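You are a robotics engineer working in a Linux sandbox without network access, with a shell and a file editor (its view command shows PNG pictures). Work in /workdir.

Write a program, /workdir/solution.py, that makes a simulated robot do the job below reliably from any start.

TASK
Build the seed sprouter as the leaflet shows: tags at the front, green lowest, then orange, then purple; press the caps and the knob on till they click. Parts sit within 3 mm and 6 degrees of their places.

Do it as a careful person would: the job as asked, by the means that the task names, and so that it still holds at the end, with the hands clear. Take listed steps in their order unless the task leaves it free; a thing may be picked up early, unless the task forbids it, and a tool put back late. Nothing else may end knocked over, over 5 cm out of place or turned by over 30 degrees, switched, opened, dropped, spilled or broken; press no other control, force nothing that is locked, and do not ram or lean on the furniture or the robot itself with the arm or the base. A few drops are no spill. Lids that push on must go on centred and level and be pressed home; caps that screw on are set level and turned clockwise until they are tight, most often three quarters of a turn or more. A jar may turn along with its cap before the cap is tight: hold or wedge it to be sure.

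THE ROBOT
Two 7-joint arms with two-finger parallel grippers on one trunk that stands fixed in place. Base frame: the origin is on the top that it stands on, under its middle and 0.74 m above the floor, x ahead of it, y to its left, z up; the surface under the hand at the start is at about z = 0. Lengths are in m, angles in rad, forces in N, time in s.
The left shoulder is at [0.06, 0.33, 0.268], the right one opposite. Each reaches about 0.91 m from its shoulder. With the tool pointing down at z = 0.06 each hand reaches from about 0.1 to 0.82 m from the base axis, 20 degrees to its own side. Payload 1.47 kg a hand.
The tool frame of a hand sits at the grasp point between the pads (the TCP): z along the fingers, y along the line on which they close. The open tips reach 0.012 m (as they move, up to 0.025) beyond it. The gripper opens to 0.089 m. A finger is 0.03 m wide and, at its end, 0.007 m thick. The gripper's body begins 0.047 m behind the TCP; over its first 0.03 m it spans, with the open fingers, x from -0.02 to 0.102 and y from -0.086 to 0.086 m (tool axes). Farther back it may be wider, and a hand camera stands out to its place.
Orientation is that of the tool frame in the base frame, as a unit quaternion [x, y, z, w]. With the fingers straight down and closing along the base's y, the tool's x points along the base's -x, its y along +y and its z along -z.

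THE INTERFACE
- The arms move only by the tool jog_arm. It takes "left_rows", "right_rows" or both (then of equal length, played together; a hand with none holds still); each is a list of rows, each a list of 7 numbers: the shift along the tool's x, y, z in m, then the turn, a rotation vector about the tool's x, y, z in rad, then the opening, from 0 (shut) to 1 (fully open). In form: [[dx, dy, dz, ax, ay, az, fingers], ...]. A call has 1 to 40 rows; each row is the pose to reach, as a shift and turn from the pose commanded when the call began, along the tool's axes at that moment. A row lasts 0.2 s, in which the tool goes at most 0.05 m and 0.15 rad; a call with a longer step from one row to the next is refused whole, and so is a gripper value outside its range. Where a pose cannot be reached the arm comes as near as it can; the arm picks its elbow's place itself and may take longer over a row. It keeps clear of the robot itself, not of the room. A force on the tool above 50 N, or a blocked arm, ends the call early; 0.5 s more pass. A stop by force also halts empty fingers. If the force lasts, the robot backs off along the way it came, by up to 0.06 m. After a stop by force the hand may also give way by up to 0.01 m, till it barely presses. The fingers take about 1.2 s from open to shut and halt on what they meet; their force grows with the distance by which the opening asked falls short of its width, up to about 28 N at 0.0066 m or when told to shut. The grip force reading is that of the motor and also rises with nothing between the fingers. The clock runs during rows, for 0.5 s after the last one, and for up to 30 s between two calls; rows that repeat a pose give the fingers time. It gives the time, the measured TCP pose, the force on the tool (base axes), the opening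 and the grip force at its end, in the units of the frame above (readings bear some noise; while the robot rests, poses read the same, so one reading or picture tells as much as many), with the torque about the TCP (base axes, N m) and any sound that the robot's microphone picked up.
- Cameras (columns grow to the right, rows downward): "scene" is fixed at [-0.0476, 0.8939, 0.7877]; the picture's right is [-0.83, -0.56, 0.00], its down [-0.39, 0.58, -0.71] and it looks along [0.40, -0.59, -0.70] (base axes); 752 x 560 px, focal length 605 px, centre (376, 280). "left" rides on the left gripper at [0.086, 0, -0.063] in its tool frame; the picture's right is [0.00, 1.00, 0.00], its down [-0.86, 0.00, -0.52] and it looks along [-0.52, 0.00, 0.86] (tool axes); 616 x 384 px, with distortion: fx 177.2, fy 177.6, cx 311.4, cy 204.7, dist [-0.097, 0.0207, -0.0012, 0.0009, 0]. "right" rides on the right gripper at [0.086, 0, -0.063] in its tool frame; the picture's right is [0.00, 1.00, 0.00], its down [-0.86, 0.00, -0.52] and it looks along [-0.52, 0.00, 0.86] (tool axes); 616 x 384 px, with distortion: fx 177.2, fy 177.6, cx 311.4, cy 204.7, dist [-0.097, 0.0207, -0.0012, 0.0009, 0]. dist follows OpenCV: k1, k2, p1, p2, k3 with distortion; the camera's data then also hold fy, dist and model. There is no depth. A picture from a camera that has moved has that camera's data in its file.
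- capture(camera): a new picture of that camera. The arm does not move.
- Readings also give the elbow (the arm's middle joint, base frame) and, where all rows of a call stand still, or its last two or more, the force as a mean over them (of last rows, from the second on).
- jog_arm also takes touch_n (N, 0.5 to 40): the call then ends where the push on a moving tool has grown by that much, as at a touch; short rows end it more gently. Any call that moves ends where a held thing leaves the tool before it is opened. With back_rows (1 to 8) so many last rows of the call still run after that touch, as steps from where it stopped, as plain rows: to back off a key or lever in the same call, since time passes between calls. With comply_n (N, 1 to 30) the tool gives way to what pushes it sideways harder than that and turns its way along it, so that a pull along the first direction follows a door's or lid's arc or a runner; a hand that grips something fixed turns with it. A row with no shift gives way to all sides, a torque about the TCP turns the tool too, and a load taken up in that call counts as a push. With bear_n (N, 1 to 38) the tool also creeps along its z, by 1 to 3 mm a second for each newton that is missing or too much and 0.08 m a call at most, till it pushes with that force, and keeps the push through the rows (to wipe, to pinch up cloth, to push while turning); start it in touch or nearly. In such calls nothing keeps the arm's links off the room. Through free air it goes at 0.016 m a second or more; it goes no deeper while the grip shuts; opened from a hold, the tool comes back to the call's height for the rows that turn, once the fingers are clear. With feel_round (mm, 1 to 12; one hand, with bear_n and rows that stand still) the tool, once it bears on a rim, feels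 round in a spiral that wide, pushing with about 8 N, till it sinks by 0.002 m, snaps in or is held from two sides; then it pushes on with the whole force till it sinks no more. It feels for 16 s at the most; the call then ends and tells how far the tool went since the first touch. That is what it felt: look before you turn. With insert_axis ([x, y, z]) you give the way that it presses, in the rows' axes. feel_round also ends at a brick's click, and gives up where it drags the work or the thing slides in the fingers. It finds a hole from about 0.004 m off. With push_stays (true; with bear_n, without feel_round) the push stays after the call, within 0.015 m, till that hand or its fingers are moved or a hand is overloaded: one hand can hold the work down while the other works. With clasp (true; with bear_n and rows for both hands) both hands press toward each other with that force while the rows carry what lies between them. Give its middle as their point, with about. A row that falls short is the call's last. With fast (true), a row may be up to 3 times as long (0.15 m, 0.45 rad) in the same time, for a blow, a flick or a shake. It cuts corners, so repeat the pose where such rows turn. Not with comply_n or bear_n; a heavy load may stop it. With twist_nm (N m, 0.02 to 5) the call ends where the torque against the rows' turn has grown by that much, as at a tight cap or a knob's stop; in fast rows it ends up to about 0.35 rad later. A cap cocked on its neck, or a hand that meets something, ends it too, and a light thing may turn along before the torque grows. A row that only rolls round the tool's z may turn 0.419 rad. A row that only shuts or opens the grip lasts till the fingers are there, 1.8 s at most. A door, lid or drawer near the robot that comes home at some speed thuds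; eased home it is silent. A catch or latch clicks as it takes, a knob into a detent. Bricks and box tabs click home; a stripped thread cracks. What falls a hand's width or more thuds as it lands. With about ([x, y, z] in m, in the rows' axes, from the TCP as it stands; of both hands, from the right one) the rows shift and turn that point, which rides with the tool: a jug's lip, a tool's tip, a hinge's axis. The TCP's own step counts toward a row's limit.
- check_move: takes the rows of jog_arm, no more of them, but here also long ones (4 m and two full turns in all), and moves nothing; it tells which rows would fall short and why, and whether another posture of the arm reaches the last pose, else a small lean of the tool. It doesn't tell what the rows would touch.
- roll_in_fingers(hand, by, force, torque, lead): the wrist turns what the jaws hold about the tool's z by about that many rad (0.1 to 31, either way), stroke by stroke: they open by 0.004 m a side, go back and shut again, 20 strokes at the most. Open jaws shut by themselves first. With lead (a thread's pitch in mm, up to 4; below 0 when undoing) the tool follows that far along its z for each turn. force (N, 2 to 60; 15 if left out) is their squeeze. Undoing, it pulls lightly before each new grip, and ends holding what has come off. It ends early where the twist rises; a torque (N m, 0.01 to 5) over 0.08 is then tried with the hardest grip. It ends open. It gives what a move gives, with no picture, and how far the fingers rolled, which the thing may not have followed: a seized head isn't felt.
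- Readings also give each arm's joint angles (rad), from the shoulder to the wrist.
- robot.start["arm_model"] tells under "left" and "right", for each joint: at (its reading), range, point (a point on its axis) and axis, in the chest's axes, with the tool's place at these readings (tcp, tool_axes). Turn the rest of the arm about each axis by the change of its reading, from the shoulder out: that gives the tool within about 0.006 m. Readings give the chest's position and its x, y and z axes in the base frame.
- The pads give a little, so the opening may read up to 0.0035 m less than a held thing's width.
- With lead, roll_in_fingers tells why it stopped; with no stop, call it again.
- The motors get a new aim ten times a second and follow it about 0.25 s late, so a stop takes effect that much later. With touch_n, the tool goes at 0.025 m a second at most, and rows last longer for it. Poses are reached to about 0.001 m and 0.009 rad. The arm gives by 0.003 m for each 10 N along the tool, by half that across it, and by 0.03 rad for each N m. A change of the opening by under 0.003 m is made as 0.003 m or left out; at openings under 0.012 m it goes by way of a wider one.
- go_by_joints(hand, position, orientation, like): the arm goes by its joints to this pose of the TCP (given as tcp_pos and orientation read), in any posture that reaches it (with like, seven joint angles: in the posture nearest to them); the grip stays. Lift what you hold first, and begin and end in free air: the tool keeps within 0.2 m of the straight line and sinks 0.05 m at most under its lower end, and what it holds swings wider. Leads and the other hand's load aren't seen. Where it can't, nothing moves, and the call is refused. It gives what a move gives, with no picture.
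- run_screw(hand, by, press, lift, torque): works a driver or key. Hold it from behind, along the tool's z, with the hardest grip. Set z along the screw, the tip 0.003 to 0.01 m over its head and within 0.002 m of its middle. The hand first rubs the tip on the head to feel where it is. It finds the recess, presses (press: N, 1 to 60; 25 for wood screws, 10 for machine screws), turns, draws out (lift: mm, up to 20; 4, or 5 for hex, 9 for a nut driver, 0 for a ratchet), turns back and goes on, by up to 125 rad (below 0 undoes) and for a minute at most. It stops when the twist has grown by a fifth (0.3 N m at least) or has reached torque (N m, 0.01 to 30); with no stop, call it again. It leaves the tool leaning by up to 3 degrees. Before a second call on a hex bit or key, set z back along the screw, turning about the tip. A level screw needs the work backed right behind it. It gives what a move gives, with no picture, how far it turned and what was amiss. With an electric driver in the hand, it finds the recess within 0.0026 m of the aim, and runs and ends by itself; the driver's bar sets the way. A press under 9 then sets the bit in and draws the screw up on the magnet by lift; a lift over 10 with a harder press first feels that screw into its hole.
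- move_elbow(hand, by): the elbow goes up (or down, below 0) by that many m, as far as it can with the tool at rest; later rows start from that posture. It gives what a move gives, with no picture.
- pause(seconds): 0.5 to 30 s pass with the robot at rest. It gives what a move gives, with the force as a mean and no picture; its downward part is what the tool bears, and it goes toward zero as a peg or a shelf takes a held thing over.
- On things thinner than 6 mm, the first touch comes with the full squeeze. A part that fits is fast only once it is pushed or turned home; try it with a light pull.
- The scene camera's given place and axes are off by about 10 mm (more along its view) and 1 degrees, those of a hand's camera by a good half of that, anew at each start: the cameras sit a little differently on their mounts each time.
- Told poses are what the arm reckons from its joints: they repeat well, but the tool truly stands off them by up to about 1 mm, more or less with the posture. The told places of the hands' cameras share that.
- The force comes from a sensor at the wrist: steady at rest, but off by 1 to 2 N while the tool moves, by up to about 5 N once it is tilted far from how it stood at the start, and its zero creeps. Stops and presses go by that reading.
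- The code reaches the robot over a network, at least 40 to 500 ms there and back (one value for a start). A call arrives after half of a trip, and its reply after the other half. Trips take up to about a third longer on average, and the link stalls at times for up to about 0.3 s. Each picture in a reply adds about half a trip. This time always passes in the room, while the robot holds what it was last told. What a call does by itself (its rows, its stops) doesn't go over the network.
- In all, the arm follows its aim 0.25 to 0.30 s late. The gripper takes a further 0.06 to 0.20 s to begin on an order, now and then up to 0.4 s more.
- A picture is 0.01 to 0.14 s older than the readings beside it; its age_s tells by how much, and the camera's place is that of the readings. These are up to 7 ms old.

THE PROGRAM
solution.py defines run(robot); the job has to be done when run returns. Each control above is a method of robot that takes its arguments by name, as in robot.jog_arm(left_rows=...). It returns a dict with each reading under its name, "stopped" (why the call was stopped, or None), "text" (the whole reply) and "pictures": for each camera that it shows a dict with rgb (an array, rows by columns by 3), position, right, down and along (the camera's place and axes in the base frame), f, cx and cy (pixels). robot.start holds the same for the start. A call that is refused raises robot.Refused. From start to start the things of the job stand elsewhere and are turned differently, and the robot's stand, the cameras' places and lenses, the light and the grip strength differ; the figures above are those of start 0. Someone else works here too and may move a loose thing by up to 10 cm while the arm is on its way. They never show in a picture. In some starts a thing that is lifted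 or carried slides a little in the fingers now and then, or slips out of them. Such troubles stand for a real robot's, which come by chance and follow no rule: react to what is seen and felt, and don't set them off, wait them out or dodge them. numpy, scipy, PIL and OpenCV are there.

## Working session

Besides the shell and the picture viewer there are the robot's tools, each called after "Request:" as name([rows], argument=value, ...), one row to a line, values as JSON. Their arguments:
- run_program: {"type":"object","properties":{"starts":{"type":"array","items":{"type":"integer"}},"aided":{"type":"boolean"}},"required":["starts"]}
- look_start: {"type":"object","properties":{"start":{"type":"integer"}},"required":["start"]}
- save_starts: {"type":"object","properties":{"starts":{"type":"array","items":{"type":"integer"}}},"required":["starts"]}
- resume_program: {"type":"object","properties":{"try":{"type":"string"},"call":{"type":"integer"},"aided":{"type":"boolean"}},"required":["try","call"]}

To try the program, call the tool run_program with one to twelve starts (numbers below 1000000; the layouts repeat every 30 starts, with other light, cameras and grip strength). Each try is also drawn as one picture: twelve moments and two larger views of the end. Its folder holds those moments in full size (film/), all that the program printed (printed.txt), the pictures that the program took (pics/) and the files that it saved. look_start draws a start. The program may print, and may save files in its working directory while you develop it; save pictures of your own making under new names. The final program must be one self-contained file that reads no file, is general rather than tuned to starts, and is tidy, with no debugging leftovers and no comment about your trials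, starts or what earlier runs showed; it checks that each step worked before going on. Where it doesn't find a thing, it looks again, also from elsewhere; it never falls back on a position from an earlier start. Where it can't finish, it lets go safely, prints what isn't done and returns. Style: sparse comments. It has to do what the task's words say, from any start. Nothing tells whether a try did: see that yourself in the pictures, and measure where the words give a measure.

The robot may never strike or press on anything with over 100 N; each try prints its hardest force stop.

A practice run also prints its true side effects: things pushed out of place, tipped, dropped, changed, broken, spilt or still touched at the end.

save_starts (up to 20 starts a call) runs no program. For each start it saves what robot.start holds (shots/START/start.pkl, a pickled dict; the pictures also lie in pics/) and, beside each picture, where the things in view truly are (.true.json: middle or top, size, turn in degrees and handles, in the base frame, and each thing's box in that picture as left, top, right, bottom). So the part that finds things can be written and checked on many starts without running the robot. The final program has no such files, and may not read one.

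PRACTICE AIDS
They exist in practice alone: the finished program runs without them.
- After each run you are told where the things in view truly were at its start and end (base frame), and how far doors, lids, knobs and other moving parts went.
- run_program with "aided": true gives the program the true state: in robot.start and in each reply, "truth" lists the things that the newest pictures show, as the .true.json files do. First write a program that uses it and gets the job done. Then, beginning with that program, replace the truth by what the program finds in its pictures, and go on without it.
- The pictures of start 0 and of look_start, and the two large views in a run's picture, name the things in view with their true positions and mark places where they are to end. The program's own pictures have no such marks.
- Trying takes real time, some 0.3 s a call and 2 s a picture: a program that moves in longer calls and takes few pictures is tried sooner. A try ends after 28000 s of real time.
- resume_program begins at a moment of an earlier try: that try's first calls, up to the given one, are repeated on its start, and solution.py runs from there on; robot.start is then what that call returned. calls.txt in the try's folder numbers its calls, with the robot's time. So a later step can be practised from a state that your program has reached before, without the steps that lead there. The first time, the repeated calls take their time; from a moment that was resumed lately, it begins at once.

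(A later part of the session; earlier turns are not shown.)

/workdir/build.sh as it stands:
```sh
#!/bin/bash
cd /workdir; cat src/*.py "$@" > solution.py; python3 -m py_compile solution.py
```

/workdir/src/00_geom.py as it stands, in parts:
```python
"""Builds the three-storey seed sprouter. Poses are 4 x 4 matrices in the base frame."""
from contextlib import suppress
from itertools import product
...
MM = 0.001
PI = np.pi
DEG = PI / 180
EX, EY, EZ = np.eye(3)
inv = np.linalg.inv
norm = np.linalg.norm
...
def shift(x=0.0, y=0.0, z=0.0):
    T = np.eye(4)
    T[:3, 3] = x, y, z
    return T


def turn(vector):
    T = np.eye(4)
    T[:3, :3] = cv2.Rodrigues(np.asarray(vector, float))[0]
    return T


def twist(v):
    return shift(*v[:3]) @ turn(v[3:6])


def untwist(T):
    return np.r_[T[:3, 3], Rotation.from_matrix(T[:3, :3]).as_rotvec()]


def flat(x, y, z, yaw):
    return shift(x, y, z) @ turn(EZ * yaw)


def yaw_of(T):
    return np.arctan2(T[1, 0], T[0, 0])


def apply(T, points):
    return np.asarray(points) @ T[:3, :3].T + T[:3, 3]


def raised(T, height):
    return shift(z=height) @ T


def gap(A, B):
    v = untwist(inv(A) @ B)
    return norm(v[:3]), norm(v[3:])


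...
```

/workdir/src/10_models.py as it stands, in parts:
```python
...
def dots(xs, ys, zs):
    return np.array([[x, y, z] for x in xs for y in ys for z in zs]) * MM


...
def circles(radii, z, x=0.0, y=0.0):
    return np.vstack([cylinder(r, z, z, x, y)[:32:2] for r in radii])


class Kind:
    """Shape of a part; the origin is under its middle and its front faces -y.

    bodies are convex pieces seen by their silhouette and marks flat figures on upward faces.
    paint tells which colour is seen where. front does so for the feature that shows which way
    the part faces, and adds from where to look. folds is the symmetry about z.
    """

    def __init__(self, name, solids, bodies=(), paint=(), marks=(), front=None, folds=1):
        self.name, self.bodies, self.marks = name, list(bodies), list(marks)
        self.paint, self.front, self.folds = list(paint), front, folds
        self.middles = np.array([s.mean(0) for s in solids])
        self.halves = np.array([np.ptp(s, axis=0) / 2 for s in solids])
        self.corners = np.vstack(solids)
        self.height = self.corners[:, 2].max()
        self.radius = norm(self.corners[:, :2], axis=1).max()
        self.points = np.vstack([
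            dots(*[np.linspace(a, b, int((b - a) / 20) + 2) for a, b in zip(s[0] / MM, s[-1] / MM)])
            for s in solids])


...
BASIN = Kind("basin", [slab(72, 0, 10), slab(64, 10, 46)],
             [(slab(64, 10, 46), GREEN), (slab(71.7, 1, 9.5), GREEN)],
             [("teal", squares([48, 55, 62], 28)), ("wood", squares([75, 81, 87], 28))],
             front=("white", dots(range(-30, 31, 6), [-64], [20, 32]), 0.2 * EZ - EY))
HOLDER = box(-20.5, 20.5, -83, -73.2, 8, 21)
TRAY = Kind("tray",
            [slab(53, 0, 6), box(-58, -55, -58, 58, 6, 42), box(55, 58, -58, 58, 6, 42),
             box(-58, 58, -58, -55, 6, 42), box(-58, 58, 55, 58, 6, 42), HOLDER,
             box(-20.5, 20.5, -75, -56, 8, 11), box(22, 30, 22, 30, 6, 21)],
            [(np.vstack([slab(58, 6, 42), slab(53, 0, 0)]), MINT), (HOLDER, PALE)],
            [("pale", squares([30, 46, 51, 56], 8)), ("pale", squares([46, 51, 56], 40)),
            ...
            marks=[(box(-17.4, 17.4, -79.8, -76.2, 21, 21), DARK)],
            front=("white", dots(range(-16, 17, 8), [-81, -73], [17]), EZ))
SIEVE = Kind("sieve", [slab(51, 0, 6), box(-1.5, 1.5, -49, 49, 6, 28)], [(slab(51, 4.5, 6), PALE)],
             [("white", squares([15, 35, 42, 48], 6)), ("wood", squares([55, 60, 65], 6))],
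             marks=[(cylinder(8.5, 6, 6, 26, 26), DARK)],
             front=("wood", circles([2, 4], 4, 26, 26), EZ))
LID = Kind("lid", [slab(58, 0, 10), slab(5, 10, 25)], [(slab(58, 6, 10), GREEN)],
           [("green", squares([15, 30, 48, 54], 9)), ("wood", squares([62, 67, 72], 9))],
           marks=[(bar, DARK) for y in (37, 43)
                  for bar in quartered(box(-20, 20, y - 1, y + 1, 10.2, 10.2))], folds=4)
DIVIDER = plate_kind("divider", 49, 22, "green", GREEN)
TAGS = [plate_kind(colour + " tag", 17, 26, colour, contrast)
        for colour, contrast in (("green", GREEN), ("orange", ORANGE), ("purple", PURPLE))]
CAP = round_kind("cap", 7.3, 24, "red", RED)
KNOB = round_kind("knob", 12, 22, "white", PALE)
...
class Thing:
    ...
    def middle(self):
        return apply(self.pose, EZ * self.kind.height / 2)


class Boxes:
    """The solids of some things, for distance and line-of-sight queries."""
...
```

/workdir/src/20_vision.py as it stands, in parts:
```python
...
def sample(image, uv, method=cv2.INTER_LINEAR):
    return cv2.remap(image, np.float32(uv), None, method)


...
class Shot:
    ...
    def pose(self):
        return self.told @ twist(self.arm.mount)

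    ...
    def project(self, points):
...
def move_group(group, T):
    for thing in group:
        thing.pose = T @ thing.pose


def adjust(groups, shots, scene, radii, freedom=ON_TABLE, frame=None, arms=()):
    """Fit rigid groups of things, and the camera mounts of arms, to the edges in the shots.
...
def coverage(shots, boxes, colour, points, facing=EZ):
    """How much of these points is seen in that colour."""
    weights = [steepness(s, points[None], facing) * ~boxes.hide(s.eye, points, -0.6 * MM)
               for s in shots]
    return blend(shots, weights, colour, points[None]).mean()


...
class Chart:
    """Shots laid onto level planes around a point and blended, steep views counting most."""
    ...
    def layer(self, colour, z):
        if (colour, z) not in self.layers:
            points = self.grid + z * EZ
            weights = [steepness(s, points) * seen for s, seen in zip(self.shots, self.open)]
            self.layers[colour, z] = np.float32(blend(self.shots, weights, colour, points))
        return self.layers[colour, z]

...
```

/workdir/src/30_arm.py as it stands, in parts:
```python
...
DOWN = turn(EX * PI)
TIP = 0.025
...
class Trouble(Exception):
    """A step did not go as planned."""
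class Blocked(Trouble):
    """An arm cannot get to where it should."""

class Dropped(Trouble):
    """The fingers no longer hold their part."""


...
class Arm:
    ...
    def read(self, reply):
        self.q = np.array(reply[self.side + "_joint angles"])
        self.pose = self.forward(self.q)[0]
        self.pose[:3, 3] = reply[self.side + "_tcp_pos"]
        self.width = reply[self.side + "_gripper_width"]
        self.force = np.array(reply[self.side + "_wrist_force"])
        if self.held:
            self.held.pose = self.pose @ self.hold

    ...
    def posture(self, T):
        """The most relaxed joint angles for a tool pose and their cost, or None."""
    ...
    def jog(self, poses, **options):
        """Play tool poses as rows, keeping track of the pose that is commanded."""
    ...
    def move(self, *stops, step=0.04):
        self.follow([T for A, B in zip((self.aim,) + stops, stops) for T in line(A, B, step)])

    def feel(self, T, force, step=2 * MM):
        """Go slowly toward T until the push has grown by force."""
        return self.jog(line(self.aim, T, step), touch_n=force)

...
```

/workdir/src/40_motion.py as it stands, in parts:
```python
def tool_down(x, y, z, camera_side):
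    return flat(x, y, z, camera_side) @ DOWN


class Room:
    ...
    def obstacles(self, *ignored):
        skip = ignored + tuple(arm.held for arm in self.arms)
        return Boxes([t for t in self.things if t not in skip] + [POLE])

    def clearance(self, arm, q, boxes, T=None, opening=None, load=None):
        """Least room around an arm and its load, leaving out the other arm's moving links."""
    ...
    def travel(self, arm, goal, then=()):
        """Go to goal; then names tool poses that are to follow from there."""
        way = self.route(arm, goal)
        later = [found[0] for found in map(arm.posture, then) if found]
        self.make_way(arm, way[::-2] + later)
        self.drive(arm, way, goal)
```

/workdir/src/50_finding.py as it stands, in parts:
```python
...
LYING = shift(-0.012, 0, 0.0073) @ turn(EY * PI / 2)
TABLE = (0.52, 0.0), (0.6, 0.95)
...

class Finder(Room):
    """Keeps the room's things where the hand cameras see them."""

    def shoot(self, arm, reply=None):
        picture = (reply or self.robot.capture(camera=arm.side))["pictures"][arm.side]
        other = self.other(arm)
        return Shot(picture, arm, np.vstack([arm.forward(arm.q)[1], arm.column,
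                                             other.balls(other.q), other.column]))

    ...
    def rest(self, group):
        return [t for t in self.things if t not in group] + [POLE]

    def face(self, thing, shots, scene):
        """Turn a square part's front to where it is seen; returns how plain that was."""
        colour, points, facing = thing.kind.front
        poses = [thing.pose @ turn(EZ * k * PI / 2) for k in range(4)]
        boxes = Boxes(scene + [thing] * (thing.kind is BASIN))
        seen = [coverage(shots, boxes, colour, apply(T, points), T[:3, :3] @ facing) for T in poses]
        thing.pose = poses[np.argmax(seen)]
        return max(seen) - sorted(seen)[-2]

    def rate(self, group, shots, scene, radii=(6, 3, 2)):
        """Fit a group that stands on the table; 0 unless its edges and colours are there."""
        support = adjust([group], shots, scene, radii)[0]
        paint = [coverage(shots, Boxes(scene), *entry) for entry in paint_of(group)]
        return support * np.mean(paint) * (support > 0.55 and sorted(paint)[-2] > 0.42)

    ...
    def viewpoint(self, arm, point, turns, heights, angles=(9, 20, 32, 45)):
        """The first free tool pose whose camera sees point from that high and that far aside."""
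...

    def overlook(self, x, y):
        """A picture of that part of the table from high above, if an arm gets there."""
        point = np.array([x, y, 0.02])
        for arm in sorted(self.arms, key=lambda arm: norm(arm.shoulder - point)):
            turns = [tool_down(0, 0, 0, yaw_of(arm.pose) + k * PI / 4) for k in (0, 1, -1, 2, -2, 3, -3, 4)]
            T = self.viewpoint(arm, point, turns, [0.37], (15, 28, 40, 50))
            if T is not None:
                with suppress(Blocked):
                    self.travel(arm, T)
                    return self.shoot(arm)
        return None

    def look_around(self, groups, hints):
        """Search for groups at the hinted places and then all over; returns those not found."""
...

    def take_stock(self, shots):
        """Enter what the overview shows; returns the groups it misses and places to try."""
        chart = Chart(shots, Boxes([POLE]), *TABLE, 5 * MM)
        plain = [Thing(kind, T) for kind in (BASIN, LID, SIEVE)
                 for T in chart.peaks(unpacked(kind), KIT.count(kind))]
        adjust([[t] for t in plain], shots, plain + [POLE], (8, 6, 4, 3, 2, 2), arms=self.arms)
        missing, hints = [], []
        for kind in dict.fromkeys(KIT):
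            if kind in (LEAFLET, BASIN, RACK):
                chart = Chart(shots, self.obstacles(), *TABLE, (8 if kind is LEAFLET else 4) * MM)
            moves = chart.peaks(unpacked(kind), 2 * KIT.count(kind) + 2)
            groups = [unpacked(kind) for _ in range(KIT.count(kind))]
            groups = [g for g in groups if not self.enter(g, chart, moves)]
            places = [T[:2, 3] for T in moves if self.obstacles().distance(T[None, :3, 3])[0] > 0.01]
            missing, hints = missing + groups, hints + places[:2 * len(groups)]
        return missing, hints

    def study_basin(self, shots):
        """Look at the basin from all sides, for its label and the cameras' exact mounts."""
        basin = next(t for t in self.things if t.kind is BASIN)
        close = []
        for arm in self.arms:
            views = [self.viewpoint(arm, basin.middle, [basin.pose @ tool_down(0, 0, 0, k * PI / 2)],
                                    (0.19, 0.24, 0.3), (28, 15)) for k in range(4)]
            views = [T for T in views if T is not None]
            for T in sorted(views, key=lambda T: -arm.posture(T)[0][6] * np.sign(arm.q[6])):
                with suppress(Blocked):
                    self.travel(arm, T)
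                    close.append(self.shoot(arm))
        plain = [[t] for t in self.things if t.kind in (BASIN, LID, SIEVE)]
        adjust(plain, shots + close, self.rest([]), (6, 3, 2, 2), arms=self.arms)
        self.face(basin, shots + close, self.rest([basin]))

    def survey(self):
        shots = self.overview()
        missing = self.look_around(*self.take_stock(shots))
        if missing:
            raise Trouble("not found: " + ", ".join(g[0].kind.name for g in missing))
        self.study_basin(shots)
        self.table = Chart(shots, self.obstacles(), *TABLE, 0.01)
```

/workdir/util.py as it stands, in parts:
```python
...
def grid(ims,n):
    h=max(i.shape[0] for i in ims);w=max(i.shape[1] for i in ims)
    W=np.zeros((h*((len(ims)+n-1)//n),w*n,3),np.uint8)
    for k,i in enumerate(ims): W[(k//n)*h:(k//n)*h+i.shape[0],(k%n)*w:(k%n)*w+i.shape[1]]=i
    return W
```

```bash
cd /workdir && python3 - <<'E'
p='src/10_models.py';s=open(p).read()
s=s.replace('front=("white", dots(range(-30, 31, 6), [-64], [20, 32]), 0.2 * EZ - EY))','''front=("white", dots(range(-30, 31, 6), [-64], [20, 32]),
                    dots([-50, -43, 43, 50], [-64], [20, 32]), 0.2 * EZ - EY))''')
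s=s.replace('[-81, -73], [17]), EZ))','''[-81, -73], [17]),
                   dots([-36, -30, 30, 36], [-81, -73], [17]), EZ))''').replace('circles([2, 4], 4, 26, 26), EZ))','circles([2, 4], 4, 26, 26), circles([13], 6, 26, 26), EZ))')
s=s.replace('''    paint tells which colour is seen where. front does so for the feature that shows which way
    the part faces, and adds from where to look. folds is the symmetry about z.''','''    paint tells which colour is seen where. front is the feature that shows which way the part
    faces: its colour, points on it, points beside it and its normal. folds is the symmetry about z.''')
open(p,'w').write(s)
p='src/50_finding.py';s=open(p).read()
a=s.index('        colour, points, facing = thing');b=s.index('        thing.pose = poses[np')
s=s[:a]+'''        colour, on, beside, facing = thing.kind.front
        poses = [thing.pose @ turn(EZ * k * PI / 2) for k in range(4)]
        boxes = Boxes(scene + [thing] * (thing.kind is BASIN))
        seen = [coverage(shots, boxes, colour, apply(T, on), T[:3, :3] @ facing)
                * (1 - coverage(shots, boxes, colour, apply(T, beside), T[:3, :3] @ facing)) for T in poses]
'''+s[b:]
a=s.index('        self.table = Chart')
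s=s[:a]+'''        self.table = table_outline(Chart(shots, self.obstacles(), *TABLE, 0.01))

    def shown_by(self, thing):
        """The members by which a thing's group is recognised."""
        group = self.group(thing)
        return [t for t in group if t.kind in (BASIN, TRAY, LID)][-1:] or group

    def locate(self, arm, thing, turns, angles=(9, 20, 32, 45)):
        """Measure a thing from close above, searching for it if it is no longer there."""
        group, shown = self.group(thing), self.shown_by(thing)
        thing = thing if thing in shown else shown[0]
        for _ in range(4):
            near = 0.2 if thing.kind.radius > 0.03 else 0.15
            T = self.viewpoint(arm, thing.middle, turns, (near, near + 0.05, near + 0.12), angles)
            if T is None:
                raise Blocked("no view of the " + thing.kind.name)
            self.travel(arm, T)
            shot = self.shoot(arm)
            trial = [Thing(t.kind, t.pose) for t in shown]
            seen = self.rate(trial, [shot], self.rest(shown), (7, 4, 2, 2))
            if not seen:
                self.things = self.rest(group)[:-1]
                lost = self.look_around([trial], [thing.middle[:2]])
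                self.things = self.rest(trial)[:-1] + group
                if lost:
                    raise Lost("the %s is nowhere to be seen" % thing.kind.name)
            move_group(group, trial[0].pose @ inv(shown[0].pose))
            if seen:
                return shot
        raise Trouble("the %s cannot be made out" % thing.kind.name)
'''
s=s.replace('''class Finder''','''def table_outline(chart):
    wood = cv2.erode(np.uint8(chart.layer("wood", 0.0) > 0.8), np.ones((3, 3)))
    labels = cv2.connectedComponents(wood)[1]
    top = labels == 1 + np.bincount(labels.ravel())[1:].argmax()
    return cv2.convexHull(np.float32(chart.grid[top][:, :2]))


class Finder''')
open(p,'w').write(s)
p='src/30_arm.py';s=open(p).read()
s=s.replace('''class Dropped''','''class Lost(Trouble):
    """A thing cannot be found."""


class Dropped''')
open(p,'w').write(s)
E
cat > src/60_planning.py <<'E'


Grip = namedtuple("Grip", "width opening depth spots")
Plan = namedtuple("Plan", "cost arm hold goal")
ALL_ROUND = [(0, 0, yaw) for yaw in range(0, 180, 30)]
GRIPS = {TRAY: Grip(3, 22, 18, [(0, 56.5, 0), (56.5, 0, 90), (-56.5, 0, 90)]),
         SIEVE: Grip(3, 22, 16, [(0, 0, 90)]),
         DIVIDER: Grip(3, 16, 11, [(-20, 0, 0), (20, 0, 0)]),
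         LID: Grip(10, 28, 12.5, ALL_ROUND),
         KNOB: Grip(24, 40, 14, ALL_ROUND),
         CAP: Grip(14.6, 28, 12, ALL_ROUND),
         **{tag: Grip(3, 16, 11, [(0, 0, 0)]) for tag in TAGS}}
RELEASE = 7 * MM


def upright(pose):
    return pose[2, 2] > 0.9


def pinch(frame, tilt):
    """Tool pose with the fingertips at a frame's origin; a tilted finger uses its lower corner."""
    return frame @ DOWN @ turn(EY * tilt) @ shift(6.6 * MM * np.sign(tilt), 0, -TIP)


def grasps(kind, pose):
    """Tool poses that take a part, each with a price."""
    if not upright(pose):
        mouth = np.arctan2(-pose[1, 2], -pose[0, 2])
        yield pinch(flat(*apply(pose, 15 * MM * EZ), mouth), 58 * DEG), 0
        for yaw in (mouth, mouth + PI):
            yield pinch(flat(*apply(pose, 12 * MM * EZ)[:2], 2.5 * MM, yaw), 0), 0
        return
    grip = GRIPS[kind]
    for tilt, (x, y, yaw), side in product(np.radians([0, 20, -20, 35, -35]), grip.spots, (0, PI)):
        z = kind.height - (grip.depth - 7.3 * abs(np.sin(tilt))) * MM
        yield pinch(pose @ flat(x * MM, y * MM, z, yaw * DEG + side), tilt), 4 * abs(tilt)


def alike(kind, pose):
    folds = min(kind.folds, 12)
    return [pose @ turn(EZ * 2 * PI * k / folds) for k in range(folds)]


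class Planner(Finder):
    """Chooses the arm, the grasp and, where one grasp will not do, a place to set a part down."""

    def effort(self, arm, T, opening, boxes):
        """The price of working at a tool pose and of rising from it."""
        cost = 0
        for rise in (0, 0.03, 0.07):
            found = arm.posture(raised(T, rise))
            room = found and self.clearance(arm, found[0], boxes, raised(T, rise), opening)
            if not found or room < 0.3 * MM:
                return np.inf
            cost = max(cost, found[1])
        return cost

    def takes(self, thing, pose):
        """Arms and holds that can take the thing at pose, cheapest first."""
        boxes = self.obstacles(thing)
        apart = self.obstacles(*self.group(thing))
        opening, found = GRIPS[thing.kind].opening * MM, []
        for arm, (T, price) in product(self.arms, grasps(thing.kind, pose)):
            cost = price + self.effort(arm, T, opening, boxes)
            if cost < np.inf:
                hand = arm.hand(T, opening)
                room = (apart.distance(hand[:, :3]) - hand[:, 3]).min()
                if room > 4 * MM:
                    found.append((cost + 50 * max(0.02 - room, 0), arm, inv(T) @ pose))
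        return sorted(found, key=lambda take: take[0])

    def direct(self, thing, takes, goals):
        boxes, opening = self.obstacles(thing), GRIPS[thing.kind].width * MM + RELEASE
        best = Plan(np.inf, None, None, None)
        for (cost, arm, hold), goal in product(takes, goals):
            if cost < best.cost - 0.1:
                cost += self.effort(arm, goal @ inv(hold), opening, boxes)
                if cost < best.cost:
                    best = Plan(cost, arm, hold, goal)
        return best

    def free_spots(self, thing):
        """Empty places on the table, those that are roomy and handy for both arms first."""
        spots = dots(range(200, 701, 25), range(-600, 601, 25), [0])
        edge = np.array([cv2.pointPolygonTest(self.table, (x, y), True) for x, y, _ in spots])
        reach = np.array([norm((spots - arm.shoulder)[:, :2], axis=1) for arm in self.arms])
        room = np.min([self.obstacles(thing).distance(spots), edge - 0.03, reach.min(0) - 0.2], 0)
        room -= thing.kind.radius
        merit = np.minimum(room, 0.08) - 0.1 * reach.max(0) - 0.2 * np.maximum(reach.min(0) - 0.5, 0)
        chosen = []
        for k in np.argsort(-merit):
            if room[k] > 0.015 and all(norm(spots[k] - spot) > 0.07 for spot in chosen):
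                chosen.append(spots[k])
        return chosen[:14]

    def detour(self, thing, takes, attitude, goals):
        """A plan to set the thing down in that attitude, where it can be taken on to goals."""
        best = Plan(np.inf, None, None, None)
        for rank, spot in enumerate(self.free_spots(thing)):
            poses = [flat(*spot, k * PI / 6) @ attitude for k in range(12)]
            round_part = thing.kind.folds > 4 and upright(attitude)
            for stops in [poses] if round_part else [[pose] for pose in poses]:
                if best.cost < 1.5 + 0.3 * rank:
                    return best
                first = self.direct(thing, takes, stops)
                if first.cost < best.cost:
                    onward = goals or alike(thing.kind, shift(*spot))
                    cost = first.cost + self.direct(thing, self.takes(thing, first.goal), onward).cost
                    if cost < best.cost:
                        best = first._replace(cost=cost)
        return best

    def plan(self, thing, seat):
        """The next transfer of a thing toward its seat, and whether it ends there."""
        takes, goals = self.takes(thing, thing.pose), alike(thing.kind, seat)
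        if upright(thing.pose):
            plan = self.direct(thing, takes, goals)
            if plan.cost < np.inf:
                return plan, True
        plan = self.detour(thing, takes, np.eye(4), goals)
        if plan.cost > 4 and not upright(thing.pose):
            turned = self.detour(thing, takes, LYING, None)
            plan = turned if turned.cost < plan.cost - 2 else plan
        if plan.cost == np.inf:
            raise Blocked("no way to take the " + thing.kind.name)
        return plan, False
E
cat > src/70_task.py <<'E'


FIRST_FLOOR = 0.040
STOREY = 0.036
IN_HAND = np.array([4 * MM, 0.5 * MM, 4 * MM, 0.005, 0.1, 0.005])
PROBES = [(0, 0)] + [(r * np.cos(a), r * np.sin(a)) for r, n in ((1.3 * MM, 6), (2.6 * MM, 10))
                     for a in np.arange(n) * 2 * PI / n]


def steps():
    """Each part and its seat in the basin's frame, in the leaflet's order."""
    for level, tag in enumerate(TAGS):
        floor = FIRST_FLOOR + level * STOREY
        yield TRAY, shift(z=floor)
        yield SIEVE, shift(z=floor + 0.005)
        yield CAP, shift(0.026, 0.026, floor + 0.007)
        yield tag, shift(0, -0.078, floor + 0.010)
        yield DIVIDER, shift(z=floor + 0.011)
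    yield LID, shift(z=floor + STOREY)
    yield KNOB, shift(z=floor + STOREY + 0.010)


class Builder(Planner):
    def find_mouth(self, cap, shot):
        """Turn a lying cap end for end if the end that faces the camera belies its pose."""
        ends = [apply(cap.pose, circles([1, 2.5], z)) for z in (0, 24)]
        near = int(norm(ends[1][0] - shot.eye) < norm(ends[0][0] - shot.eye))
        red = sample(shot.image, shot.project(np.array([ends[near], ends[near] * 0 + cap.middle])))[..., 0]
        self.note("mouth", red.mean(1))
        if (red[0].mean() < 0.33 * red[1].mean()) != (near == 0):
            cap.pose = cap.pose @ shift(z=CAP.height) @ turn(EX * PI)

    def inspect(self, arm, thing, tool):
        level = tool_down(0, 0, 0, yaw_of(tool))
        if upright(thing.pose):
            shot = self.locate(arm, thing, [level, tool])
            if thing.kind.front:
                self.face(thing, [shot], self.rest([thing]))
        else:
            self.find_mouth(thing, self.locate(arm, thing, [level, level @ turn(EZ * PI)], (38, 48, 28)))

    def check_hold(self, arm, shot):
        thing = arm.held
        frame = arm.pose @ shift(z=0.018)
        trial = Thing(thing.kind, thing.pose)
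        support = adjust([[trial]], [shot], [], (6, 3, 2), IN_HAND, frame)[0]
        self.note("hold", support, untwist(inv(frame) @ trial.pose @ inv(thing.pose) @ frame) / MM)

    def take(self, arm, thing, hold):
        grip, tool = GRIPS[thing.kind], thing.pose @ inv(hold)
        arm.opening = grip.opening * MM
        self.travel(arm, raised(tool, 0.03), [tool])
        if arm.feel(tool, 6, 4 * MM)["stopped"] and gap(arm.pose, tool)[0] > 3 * MM:
            raise Trouble("the fingers met something above the " + thing.kind.name)
        arm.grip(0)
        if abs(arm.width - grip.width * MM) > 1.5 * MM:
            raise Trouble("the fingers missed the " + thing.kind.name)
        error = untwist(inv(arm.pose) @ tool)
        arm.held, arm.hold, thing.base = thing, twist(error * [1, 0, 1, 0, 1, 0]) @ hold, thing
        arm.move(raised(tool, 0.015), raised(tool, 0.06), step=0.012)

    def let_go(self, arm):
        arm.held = None
        arm.grip(arm.width + RELEASE)
        arm.move(raised(arm.aim, 0.02), raised(arm.aim, 0.06), step=0.015)

    def set_down(self, arm, goal):
        tool = goal @ inv(arm.hold)
        self.travel(arm, raised(tool, 0.05), [tool])
        self.check_hold(arm, self.shoot(arm))
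        arm.move(raised(tool, 0.01))
        arm.feel(raised(tool, -3 * MM), 2, 1.2 * MM)
        thing = arm.held
        self.let_go(arm)
        thing.pose = goal

    def insert(self, arm, seat):
        thing, basin = arm.held, self.basin
        tool = basin.pose @ seat @ inv(arm.hold)
        self.check_hold(arm, self.locate(arm, basin, [tool]))
        goal = basin.pose @ seat
        top = max(t.pose[2, 3] + t.kind.height for t in self.group(basin))
        tool = goal @ inv(arm.hold)
        self.travel(arm, raised(tool, top + 0.008 - goal[2, 3]), [tool])
        self.check_hold(arm, self.shoot(arm))
        for x, y in PROBES[:7]:
            T = shift(x, y) @ tool
            if x or y:
                arm.move(raised(arm.aim, 3 * MM), raised(T, arm.aim[2, 3] + 3 * MM - T[2, 3]))
            arm.feel(raised(T, -6 * MM), 5)
            short = thing.pose[2, 3] - goal[2, 3]
            self.note("short", short / MM)
            if short < 5 * MM:
                break
        if thing.kind in (CAP, KNOB):
            arm.jog([arm.aim] * 15, bear_n=25)
            self.note("pressed", (thing.pose[2, 3] - goal[2, 3]) / MM)
        self.let_go(arm)
        thing.pose, thing.base = goal, basin
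        self.things.sort(key=lambda t: t is thing)
        self.shoot(arm)

    def fetch(self, kind, seat):
        loose = [t for t in self.things if t.kind is kind and t.base is not self.basin]
        thing = min(loose, key=lambda t: norm(t.middle - self.basin.middle) - upright(t.pose))
        for _ in range(8):
            if not upright(thing.pose):
                arm = min(self.arms, key=lambda arm: abs(norm(arm.shoulder - thing.middle) - 0.48))
                self.inspect(arm, thing, next(grasps(kind, thing.pose))[0])
            plan, last = self.plan(thing, self.basin.pose @ seat)
            self.note("plan", kind.name, plan.arm.side, plan.cost, last, plan.goal[:3, 3])
            before = thing.pose
            self.inspect(plan.arm, thing, before @ inv(plan.hold))
            distance, angle = gap(before, thing.pose)
            self.note("seen", distance / MM, angle)
            if distance > 6 * MM or angle > 0.1:
                continue
            self.take(plan.arm, thing, plan.hold)
            if last:
                return self.insert(plan.arm, inv(self.basin.pose) @ plan.goal)
            self.set_down(plan.arm, plan.goal)
        raise Trouble("the %s could not be brought to its seat" % kind.name)

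    def build(self):
        self.survey()
        self.basin = next(t for t in self.things if t.kind is BASIN)
        for kind, seat in steps():
            self.fetch(kind, seat)


def run(robot):
    Builder(robot).build()
E
sed -i 's/^from contextlib import suppress/from collections import namedtuple\nfrom contextlib import suppress/' src/00_geom.py
cat > dev_log.py <<'E'


import pickle,time,traceback
np.set_printoptions(precision=2,suppress=True,linewidth=170)
LOG=open('log.txt','w',buffering=1);STATE={'n':0,'clock':0,'truth':None,'shots':[]}
def note(*a): print('#%d t%.0f'%(STATE['n'],STATE['clock']),*[round(float(x),3) if isinstance(x,(float,np.floating)) else x for x in a],file=LOG)
Builder.note=staticmethod(note)
class Spy:
    def __init__(s,r): s.r=r;s.start=r.start;s.Refused=r.Refused
    def __getattr__(s,name):
        def f(**k):
            try: r=getattr(s.r,name)(**k)
            except s.Refused as e: note('REFUSED',name,e);raise
            STATE['n']+=1;STATE['clock']=r.get('clock',STATE['clock'])
            if r.get('truth') and name=='capture': STATE['truth']=r['truth']
            if name!='capture':
                sd=k.get('hand') or ('left' if 'left_rows' in k else 'right')
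                o={a:b for a,b in k.items() if 'rows' not in a and name=='jog_arm'}
                ex=[l for l in r['text'].split('\n') if l and not l.startswith(('left_','right_','chest','clock'))]
                if o or r['stopped'] or ex or name!='jog_arm':
                    note('   ',name,sd,o,'pos',np.array(r[sd+'_tcp_pos'])*1000,'F',r[sd+'_wrist_force'],'w',r[sd+'_gripper_width'],' / '.join(ex)[:330])
            return r
        return f
_shoot=Builder.shoot
def shoot(self,arm,reply=None):
    reply=reply or self.robot.capture(camera=arm.side)
    sh=_shoot(self,arm,reply)
    pic=dict(reply['pictures'][arm.side]);pic['rgb']=None
    STATE['shots'].append(dict(n=STATE['n'],side=arm.side,pic=pic,arms=[(b.q,b.pose,b.width) for b in self.arms],mounts=[b.mount for b in self.arms],
        things=[(t.kind.name,t.pose,t.base.kind.name) for t in self.things],held=self.things.index(arm.held) if arm.held in self.things else None,truth=reply.get('truth')))
    return sh
Builder.shoot=shoot
def traced(name,show):
    f=getattr(Builder,name)
    def g(self,*a,**k):
        t=time.process_time();r=f(self,*a,**k);s=show(self,r,*a)
        if s is not None: note(name,*s,'(%.1fs)'%(time.process_time()-t))
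        return r
    setattr(Builder,name,g)
traced('rate',lambda s,r,g,sh,*a:(g[0].kind.name,r,g[0].middle*1000) if a[1:] else None)
traced('take_stock',lambda s,r,*a:([g[0].kind.name for g in r[0]],[b.mount*1000 for b in s.arms]))
traced('study_basin',lambda s,r,*a:([b.mount*1000 for b in s.arms],))
traced('face',lambda s,r,t,sh,*a:(t.kind.name,r) if t.kind is BASIN and t in s.things or len(sh)==1 and r<.5 else None)
traced('overlook',lambda s,r,*a:a)
traced('plan',lambda s,r,*a:())
_run=run
def run(robot):
    try: _run(Spy(robot))
    except Exception: note(traceback.format_exc());print('CRASH',traceback.format_exc()[-200:])
    note('end');pickle.dump(STATE['shots'],open('shots.pkl','wb'))
E
./build.sh dev_log.py
```

```text
(no output)
```

Request:
run_program(starts=[1], aided=true)

```text
start 1: the program ran to its end; ended at 190 s after 76 calls; force stops 0; side effects: none; picture: runs/010_start1/film.png
truly, at the start (base frame, m): sprouter basin middle [0.393, 0.078, 0.023], turned -90.0 degrees; sprouting tray middle [0.296, 0.258, 0.021], turned 173.0 degrees; seed sieve middle [0.342, -0.078, 0.014], turned -107.0 degrees; sieve divider middle [0.359, -0.372, 0.017], turned -56.0 degrees; mung tag middle [0.378, -0.256, 0.019], turned -56.0 degrees; sprouting tray middle [0.475, 0.246, 0.021], turned -100.0 degrees; seed sieve middle [0.585, -0.251, 0.014], turned 115.0 degrees; sieve divider middle [0.393, -0.35, 0.017], turned -56.0 degrees; lentil tag middle [0.311, -0.3, 0.019], turned -56.0 degrees; seed sieve middle [0.499, -0.085, 0.014], turned -87.0 degrees; sieve divider middle [0.426, -0.328, 0.017], turned -56.0 degrees; radish tag middle [0.344, -0.278, 0.019], turned -56.0 degrees; sprouting tray middle [0.203, 0.432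, 0.021], turned -94.0 degrees; sprouter lid middle [0.656, 0.403, 0.013], turned 121.0 degrees; siphon cap middle [0.121, -0.104, 0.008], turned -148.0 degrees; siphon cap middle [0.271, 0.044, 0.008], turned 102.0 degrees
truly, at the end (base frame, m): sprouter basin middle [0.393, 0.078, 0.023], turned -90.0 degrees; sprouting tray middle [0.296, 0.258, 0.021], turned 173.0 degrees; seed sieve middle [0.394, 0.078, 0.057], turned -90.0 degrees; sieve divider middle [0.359, -0.372, 0.017], turned -56.0 degrees; mung tag middle [0.378, -0.256, 0.019], turned -56.0 degrees; sprouting tray middle [0.381, 0.078, 0.06], turned -90.0 degrees; seed sieve middle [0.585, -0.251, 0.014], turned 115.0 degrees; sieve divider middle [0.393, -0.35, 0.017], turned -56.0 degrees; lentil tag middle [0.311, -0.3, 0.019], turned -56.0 degrees; seed sieve middle [0.499, -0.085, 0.014], turned -87.0 degrees; sieve divider middle [0.426, -0.328, 0.017], turned -56.0 degrees; radish tag middle [0.344, -0.278, 0.019], turned -56.0 degrees; sprouting tray middle [0.203, 0.432, 0.021], turned -94.0 degrees; sprouter lid middle [0.656, 0.403, 0.013], turned 121.0 degrees; siphon cap middle [0.271, 0.044, 0.008], turned 102.0 degrees; siphon cap middle [0.506, 0.04, 0.008], turned 0.0 degrees
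CRASH ow(self,r,*a)
                            ~^^^^^^^^^^^^^
  File "solution.py", line 1074, in plan
    raise Blocked("no way to take the " + thing.kind.name)
<run_path>.Blocked: no way to take the cap
```

```bash
cd /workdir && grep -v "t4[0-9] rate" runs/010_start1/log.txt | cut -c1-420; wc -l solution.py
```

```text
#1 t1     jog_arm left {} pos [338.3 197.4 353.3] F [-0.1, 0.0, 0.1] w 0.089 left joints allow a turn about the tool's z of: [1.92, -6.283]
#2 t2     jog_arm right {} pos [ 357.7 -158.7  340.6] F [-0.2, 0.3, -0.2] w 0.089 right joints allow a turn about the tool's z of: [6.283, -1.745]
#3 t5     jog_arm left {} pos [579.5  59.5 329. ] F [-0.2, 0.5, 0.3] w 0.089 left joints allow a turn about the tool's z of: [0.698, -5.76]
#5 t10     jog_arm left {} pos [399.7 479.6 330.2] F [0.0, 0.4, -0.1] w 0.089 left joints allow a turn about the tool's z of: [2.793, -4.712]
#6 t11     go_by_joints left {} pos [400.  479.5 330. ] F [-0.2, 0.2, 0.0] w 0.089 
#8 t16     jog_arm left {} pos [550.1 300.3 330.1] F [-0.1, 0.5, 0.1] w 0.089 left joints allow a turn about the tool's z of: [3.142, -2.967]
#10 t18     jog_arm right {} pos [ 440.5 -330.2  340. ] F [-0.1, 0.0, -0.2] w 0.089 right joints allow a turn about the tool's z of: [5.061, -2.269]
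#11 t20     go_by_joints right {} pos [ 440.1 -330.   340.1] F [-0.3, 0.0, 0.1] w 0.089 
#12 t24     jog_arm left {} pos [240.   60.6 330.8] F [0.0, 0.1, 0.1] w 0.089 left joints allow a turn about the tool's z of: [5.76, -2.443]
#13 t26     go_by_joints left {} pos [239.9  60.1 330. ] F [-0.5, 0.5, 0.1] w 0.089 
#15 t30     jog_arm right {} pos [579.4 -60.2 328.7] F [0.1, 0.2, -0.1] w 0.089 right joints allow a turn about the tool's z of: [5.585, -0.873]
#17 t34     jog_arm right {} pos [ 400.4 -481.1  330.1] F [0.3, 0.2, 0.0] w 0.089 right joints allow a turn about the tool's z of: [5.76, -2.793]
#19 t38     jog_arm right {} pos [ 550.3 -300.2  329.7] F [0.0, 0.0, 0.1] w 0.089 right joints allow a turn about the tool's z of: [2.967, -2.967]
#21 t42     jog_arm left {} pos [440.1 330.  340. ] F [-0.2, 0.1, -0.4] w 0.089 left joints allow a turn about the tool's z of: [5.76, -1.571]
#22 t47     jog_arm right {} pos [240.  -60.9 329.6] F [0.3, 0.1, 0.4] w 0.089 right joints allow a turn about the tool's z of: [2.443, -5.76]
#23 t48     go_by_joints right {} pos [240.9 -59.5 329.9] F [0.2, 0.0, 0.2] w 0.089 
#24 t48 take_stock [] [array([ 0.8 , -5.89, 10.35, -9.99, -4.75,  1.02]), array([-5.95,  1.17, -5.44,  6.46,  5.9 ,  0.99])] (28.4s)
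#25 t81     jog_arm right {} pos [ 439.7 -329.   340.1] F [0.2, 0.2, 0.2] w 0.089 right joints allow a turn about the tool's z of: [1.571, -5.76]
#26 t84     jog_arm left {} pos [392.3  91.8 149.8] F [-0.1, 0.5, 0.0] w 0.089 left joints allow a turn about the tool's z of: [5.236, -0.873]
#28 t88     jog_arm left {} pos [408.   77.5 149.7] F [-0.1, 0.3, 0.1] w 0.089 left joints allow a turn about the tool's z of: [3.665, -2.269]
#30 t92     jog_arm left {} pos [392.6  62.2 149.6] F [0.3, 0.4, 0.4] w 0.089 left joints allow a turn about the tool's z of: [2.094, -3.84]
#32 t96     jog_arm left {} pos [377.7  77.2 150.4] F [-0.5, 0.5, -0.2] w 0.089 left joints allow a turn about the tool's z of: [0.524, -5.585]
#34 t101     jog_arm left {} pos [403.8 490.3 339.9] F [-0.4, 0.7, 0.0] w 0.089 left joints allow a turn about the tool's z of: [2.269, -5.061]
#35 t105     jog_arm right {} pos [392.1  60.8 150.6] F [0.1, 0.0, 0.1] w 0.089 right joints allow a turn about the tool's z of: [0.698, -6.109]
#37 t109     jog_arm right {} pos [407.8  76.6 151. ] F [0.3, 0.0, 0.0] w 0.089 right joints allow a turn about the tool's z of: [2.269, -4.538]
#39 t114     jog_arm right {} pos [392.2  91.3 150.2] F [0.1, 0.2, 0.2] w 0.089 right joints allow a turn about the tool's z of: [3.84, -2.967]
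#41 t118     jog_arm right {} pos [377.1  75.9 149.5] F [0.2, 0.0, 0.0] w 0.089 right joints allow a turn about the tool's z of: [5.236, -1.396]
#42 t118 face basin 0.051 (0.1s)
#42 t118 study_basin [array([ 0.61, -5.22,  9.75, -9.45, -5.44,  1.68]), array([-5.55,  1.73, -6.75,  6.43,  4.59,  1.53])] (3.0s)
#42 t118 plan (0.2s)
#42 t118 plan tray right 0.037 True [0.39 0.08 0.04]
#43 t122     jog_arm left {} pos [329.  598.3 340.2] F [-0.3, 0.1, -0.1] w 0.089 left joints allow a turn about the tool's z of: [2.443, -4.887]
#44 t124     go_by_joints left {} pos [329.2 598.8 340.3] F [-0.4, 0.2, 0.5] w 0.089 
#45 t127     jog_arm right {} pos [448.4 248.8 157.6] F [-0.1, 0.0, -0.4] w 0.089 right joints allow a turn about the tool's z of: [5.236, -1.222]
#46 t127 rate tray 0.744 [487.18 244.01  21.  ] (0.0s)
#46 t127 seen 1.018 0.0
#47 t129     jog_arm right {} pos [476.6 188.9  79.9] F [0.0, 0.2, 0.4] w 0.022 right joints allow a turn about the tool's z of: [5.411, -1.396]
#48 t132     jog_arm right {'touch_n': 6} pos [477.6 187.9  49.1] F [0.0, -0.1, 0.0] w 0.022 right joints allow a turn about the tool's z of: [5.411, -1.396]
#49 t133     jog_arm right {} pos [477.4 188.8  49.1] F [0.3, 0.2, 0.2] w 0.003 right joints allow a turn about the tool's z of: [5.411, -1.396]
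#50 t135     jog_arm right {} pos [477.2 187.7 109.8] F [0.1, 0.3, -0.8] w 0.003 right joints allow a turn about the tool's z of: [5.411, -1.222]
#51 t138     jog_arm right {} pos [447.4  78.5 159.5] F [0.0, 0.1, -1.0] w 0.003 right joints allow a turn about the tool's z of: [5.411, -1.222]
#52 t138 rate basin 0.685 [391.74  78.09  23.  ] (0.0s)
#52 t138 hold 0.816 [ 0.08 -0.05 -0.27  2.57 -4.77  3.12]
#53 t140     jog_arm right {} pos [392.1  21.5 102.7] F [0.3, 0.0, -0.6] w 0.003 right joints allow a turn about the tool's z of: [5.411, -1.396]
#54 t140 hold 0.802 [ 0.53 -0.03  0.6   1.63 -0.82  2.83]
#55 t143     jog_arm right {'touch_n': 5} pos [392.4  21.8  88.2] F [-0.3, -1.0, 0.4] w 0.003 right joints allow a turn about the tool's z of: [5.411, -1.396] / stopped in row 10 (right hand): the force on the tool changed by as much as was asked; the commanded pose now lies on the row's line, as far along as the tool got
#55 t143 short -0.837
#56 t145     jog_arm right {} pos [391.1  22.4  88.1] F [0.2, 0.3, 0.1] w 0.01 right joints allow a turn about the tool's z of: [5.411, -1.396]
#57 t147     jog_arm right {} pos [391.4  22.1 148.5] F [0.3, 0.2, -0.2] w 0.01 right joints allow a turn about the tool's z of: [5.411, -0.873]
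#58 t147 plan (0.1s)
#58 t147 plan sieve right 0.002 True [0.39 0.08 0.04]
#59 t154     jog_arm right {} pos [289.2 -63.  150.9] F [0.5, 0.1, 0.1] w 0.01 right joints allow a turn about the tool's z of: [2.618, -4.189]
#60 t156     go_by_joints right {} pos [290.  -62.4 150.2] F [0.2, 0.4, -0.2] w 0.01 
#61 t156 rate sieve 0.893 [342.02 -78.79  14.  ] (0.0s)
#61 t156 seen 0.369 0.0
#62 t158     jog_arm right {} pos [341.9 -78.8  67.2] F [0.0, -0.1, -0.1] w 0.022 right joints allow a turn about the tool's z of: [1.92, -4.014]
#63 t160     jog_arm right {'touch_n': 6} pos [342.1 -78.2  37.8] F [0.1, 0.0, 0.0] w 0.022 right joints allow a turn about the tool's z of: [2.094, -4.014]
#64 t162     jog_arm right {} pos [342.1 -78.2  37.9] F [0.2, 0.3, 0.2] w 0.003 right joints allow a turn about the tool's z of: [2.094, -4.014]
#65 t164     jog_arm right {} pos [341.8 -78.8  97.8] F [0.3, 0.3, -0.4] w 0.003 right joints allow a turn about the tool's z of: [1.92, -4.014]
#66 t167     jog_arm right {} pos [337.2  76.3 199. ] F [0.3, 0.1, -0.3] w 0.003 right joints allow a turn about the tool's z of: [2.094, -4.014]
#67 t167 rate tray 0.68 [395.84  78.28  61.  ] (0.0s)
#67 t167 hold 0.802 [-0.32 -0.01 -0.23  1.25 -2.99  2.65]
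#68 t170     jog_arm right {} pos [395.2  78.6 127.8] F [0.1, 0.3, -0.4] w 0.003 right joints allow a turn about the tool's z of: [2.269, -4.538]
#69 t170 hold 0.768 [-0.12 -0.04 -0.04  1.15 -3.74 -0.08]
#70 t176     jog_arm right {'touch_n': 5} pos [394.8  78.9  82.9] F [-0.1, -0.2, 0.1] w 0.003 right joints allow a turn about the tool's z of: [2.793, -4.538] / stopped in row 25 (right hand): the force on the tool changed by as much as was asked; the commanded pose now lies on the row's line, as far along as the tool got
#70 t176 short 0.002
#71 t178     jog_arm right {} pos [395.7  79.3  82.7] F [0.2, 0.0, -0.1] w 0.01 right joints allow a turn about the tool's z of: [2.793, -4.538]
#72 t179     jog_arm right {} pos [395.7  78.7 143.3] F [0.5, 0.2, -0.3] w 0.01 right joints allow a turn about the tool's z of: [2.269, -4.538]
#74 t184     jog_arm right {} pos [ 438.6 -329.8  340.6] F [0.0, 0.2, -0.1] w 0.01 right joints allow a turn about the tool's z of: [2.094, -5.061]
#75 t189     jog_arm left {} pos [511.   39.4  94.2] F [-0.2, 0.1, 0.0] w 0.089 left joints allow a turn about the tool's z of: [1.222, -5.76]
#76 t189 rate cap 0.824 [504.81  39.75   7.3 ] (0.0s)
#76 t189 mouth [ 28.58 236.91]
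#76 t189 Traceback (most recent call last):
  File "solution.py", line 1255, in run
    try: _run(Spy(robot))
         ~~~~^^^^^^^^^^^^
  File "solution.py", line 1207, in run
    Builder(robot).build()
    ~~~~~~~~~~~~~~~~~~~~^^
  File "solution.py", line 1203, in build
    self.fetch(kind, seat)
    ~~~~~~~~~~^^^^^^^^^^^^
  File "solution.py", line 1185, in fetch
    plan, last = self.plan(thing, self.basin.pose @ seat)
                 ~~~~~~~~~^^^^^^^^^^^^^^^^^^^^^^^^^^^^^^^
  File "solution.py", line 1243, in g
    t=time.process_time();r=f(self,*a,**k);s=show(self,r,*a)
                            ~^^^^^^^^^^^^^
  File "solution.py", line 1074, in plan
    raise Blocked("no way to take the " + thing.kind.name)
<run_path>.Blocked: no way to take the cap

#76 t189 end
1257 solution.py
```

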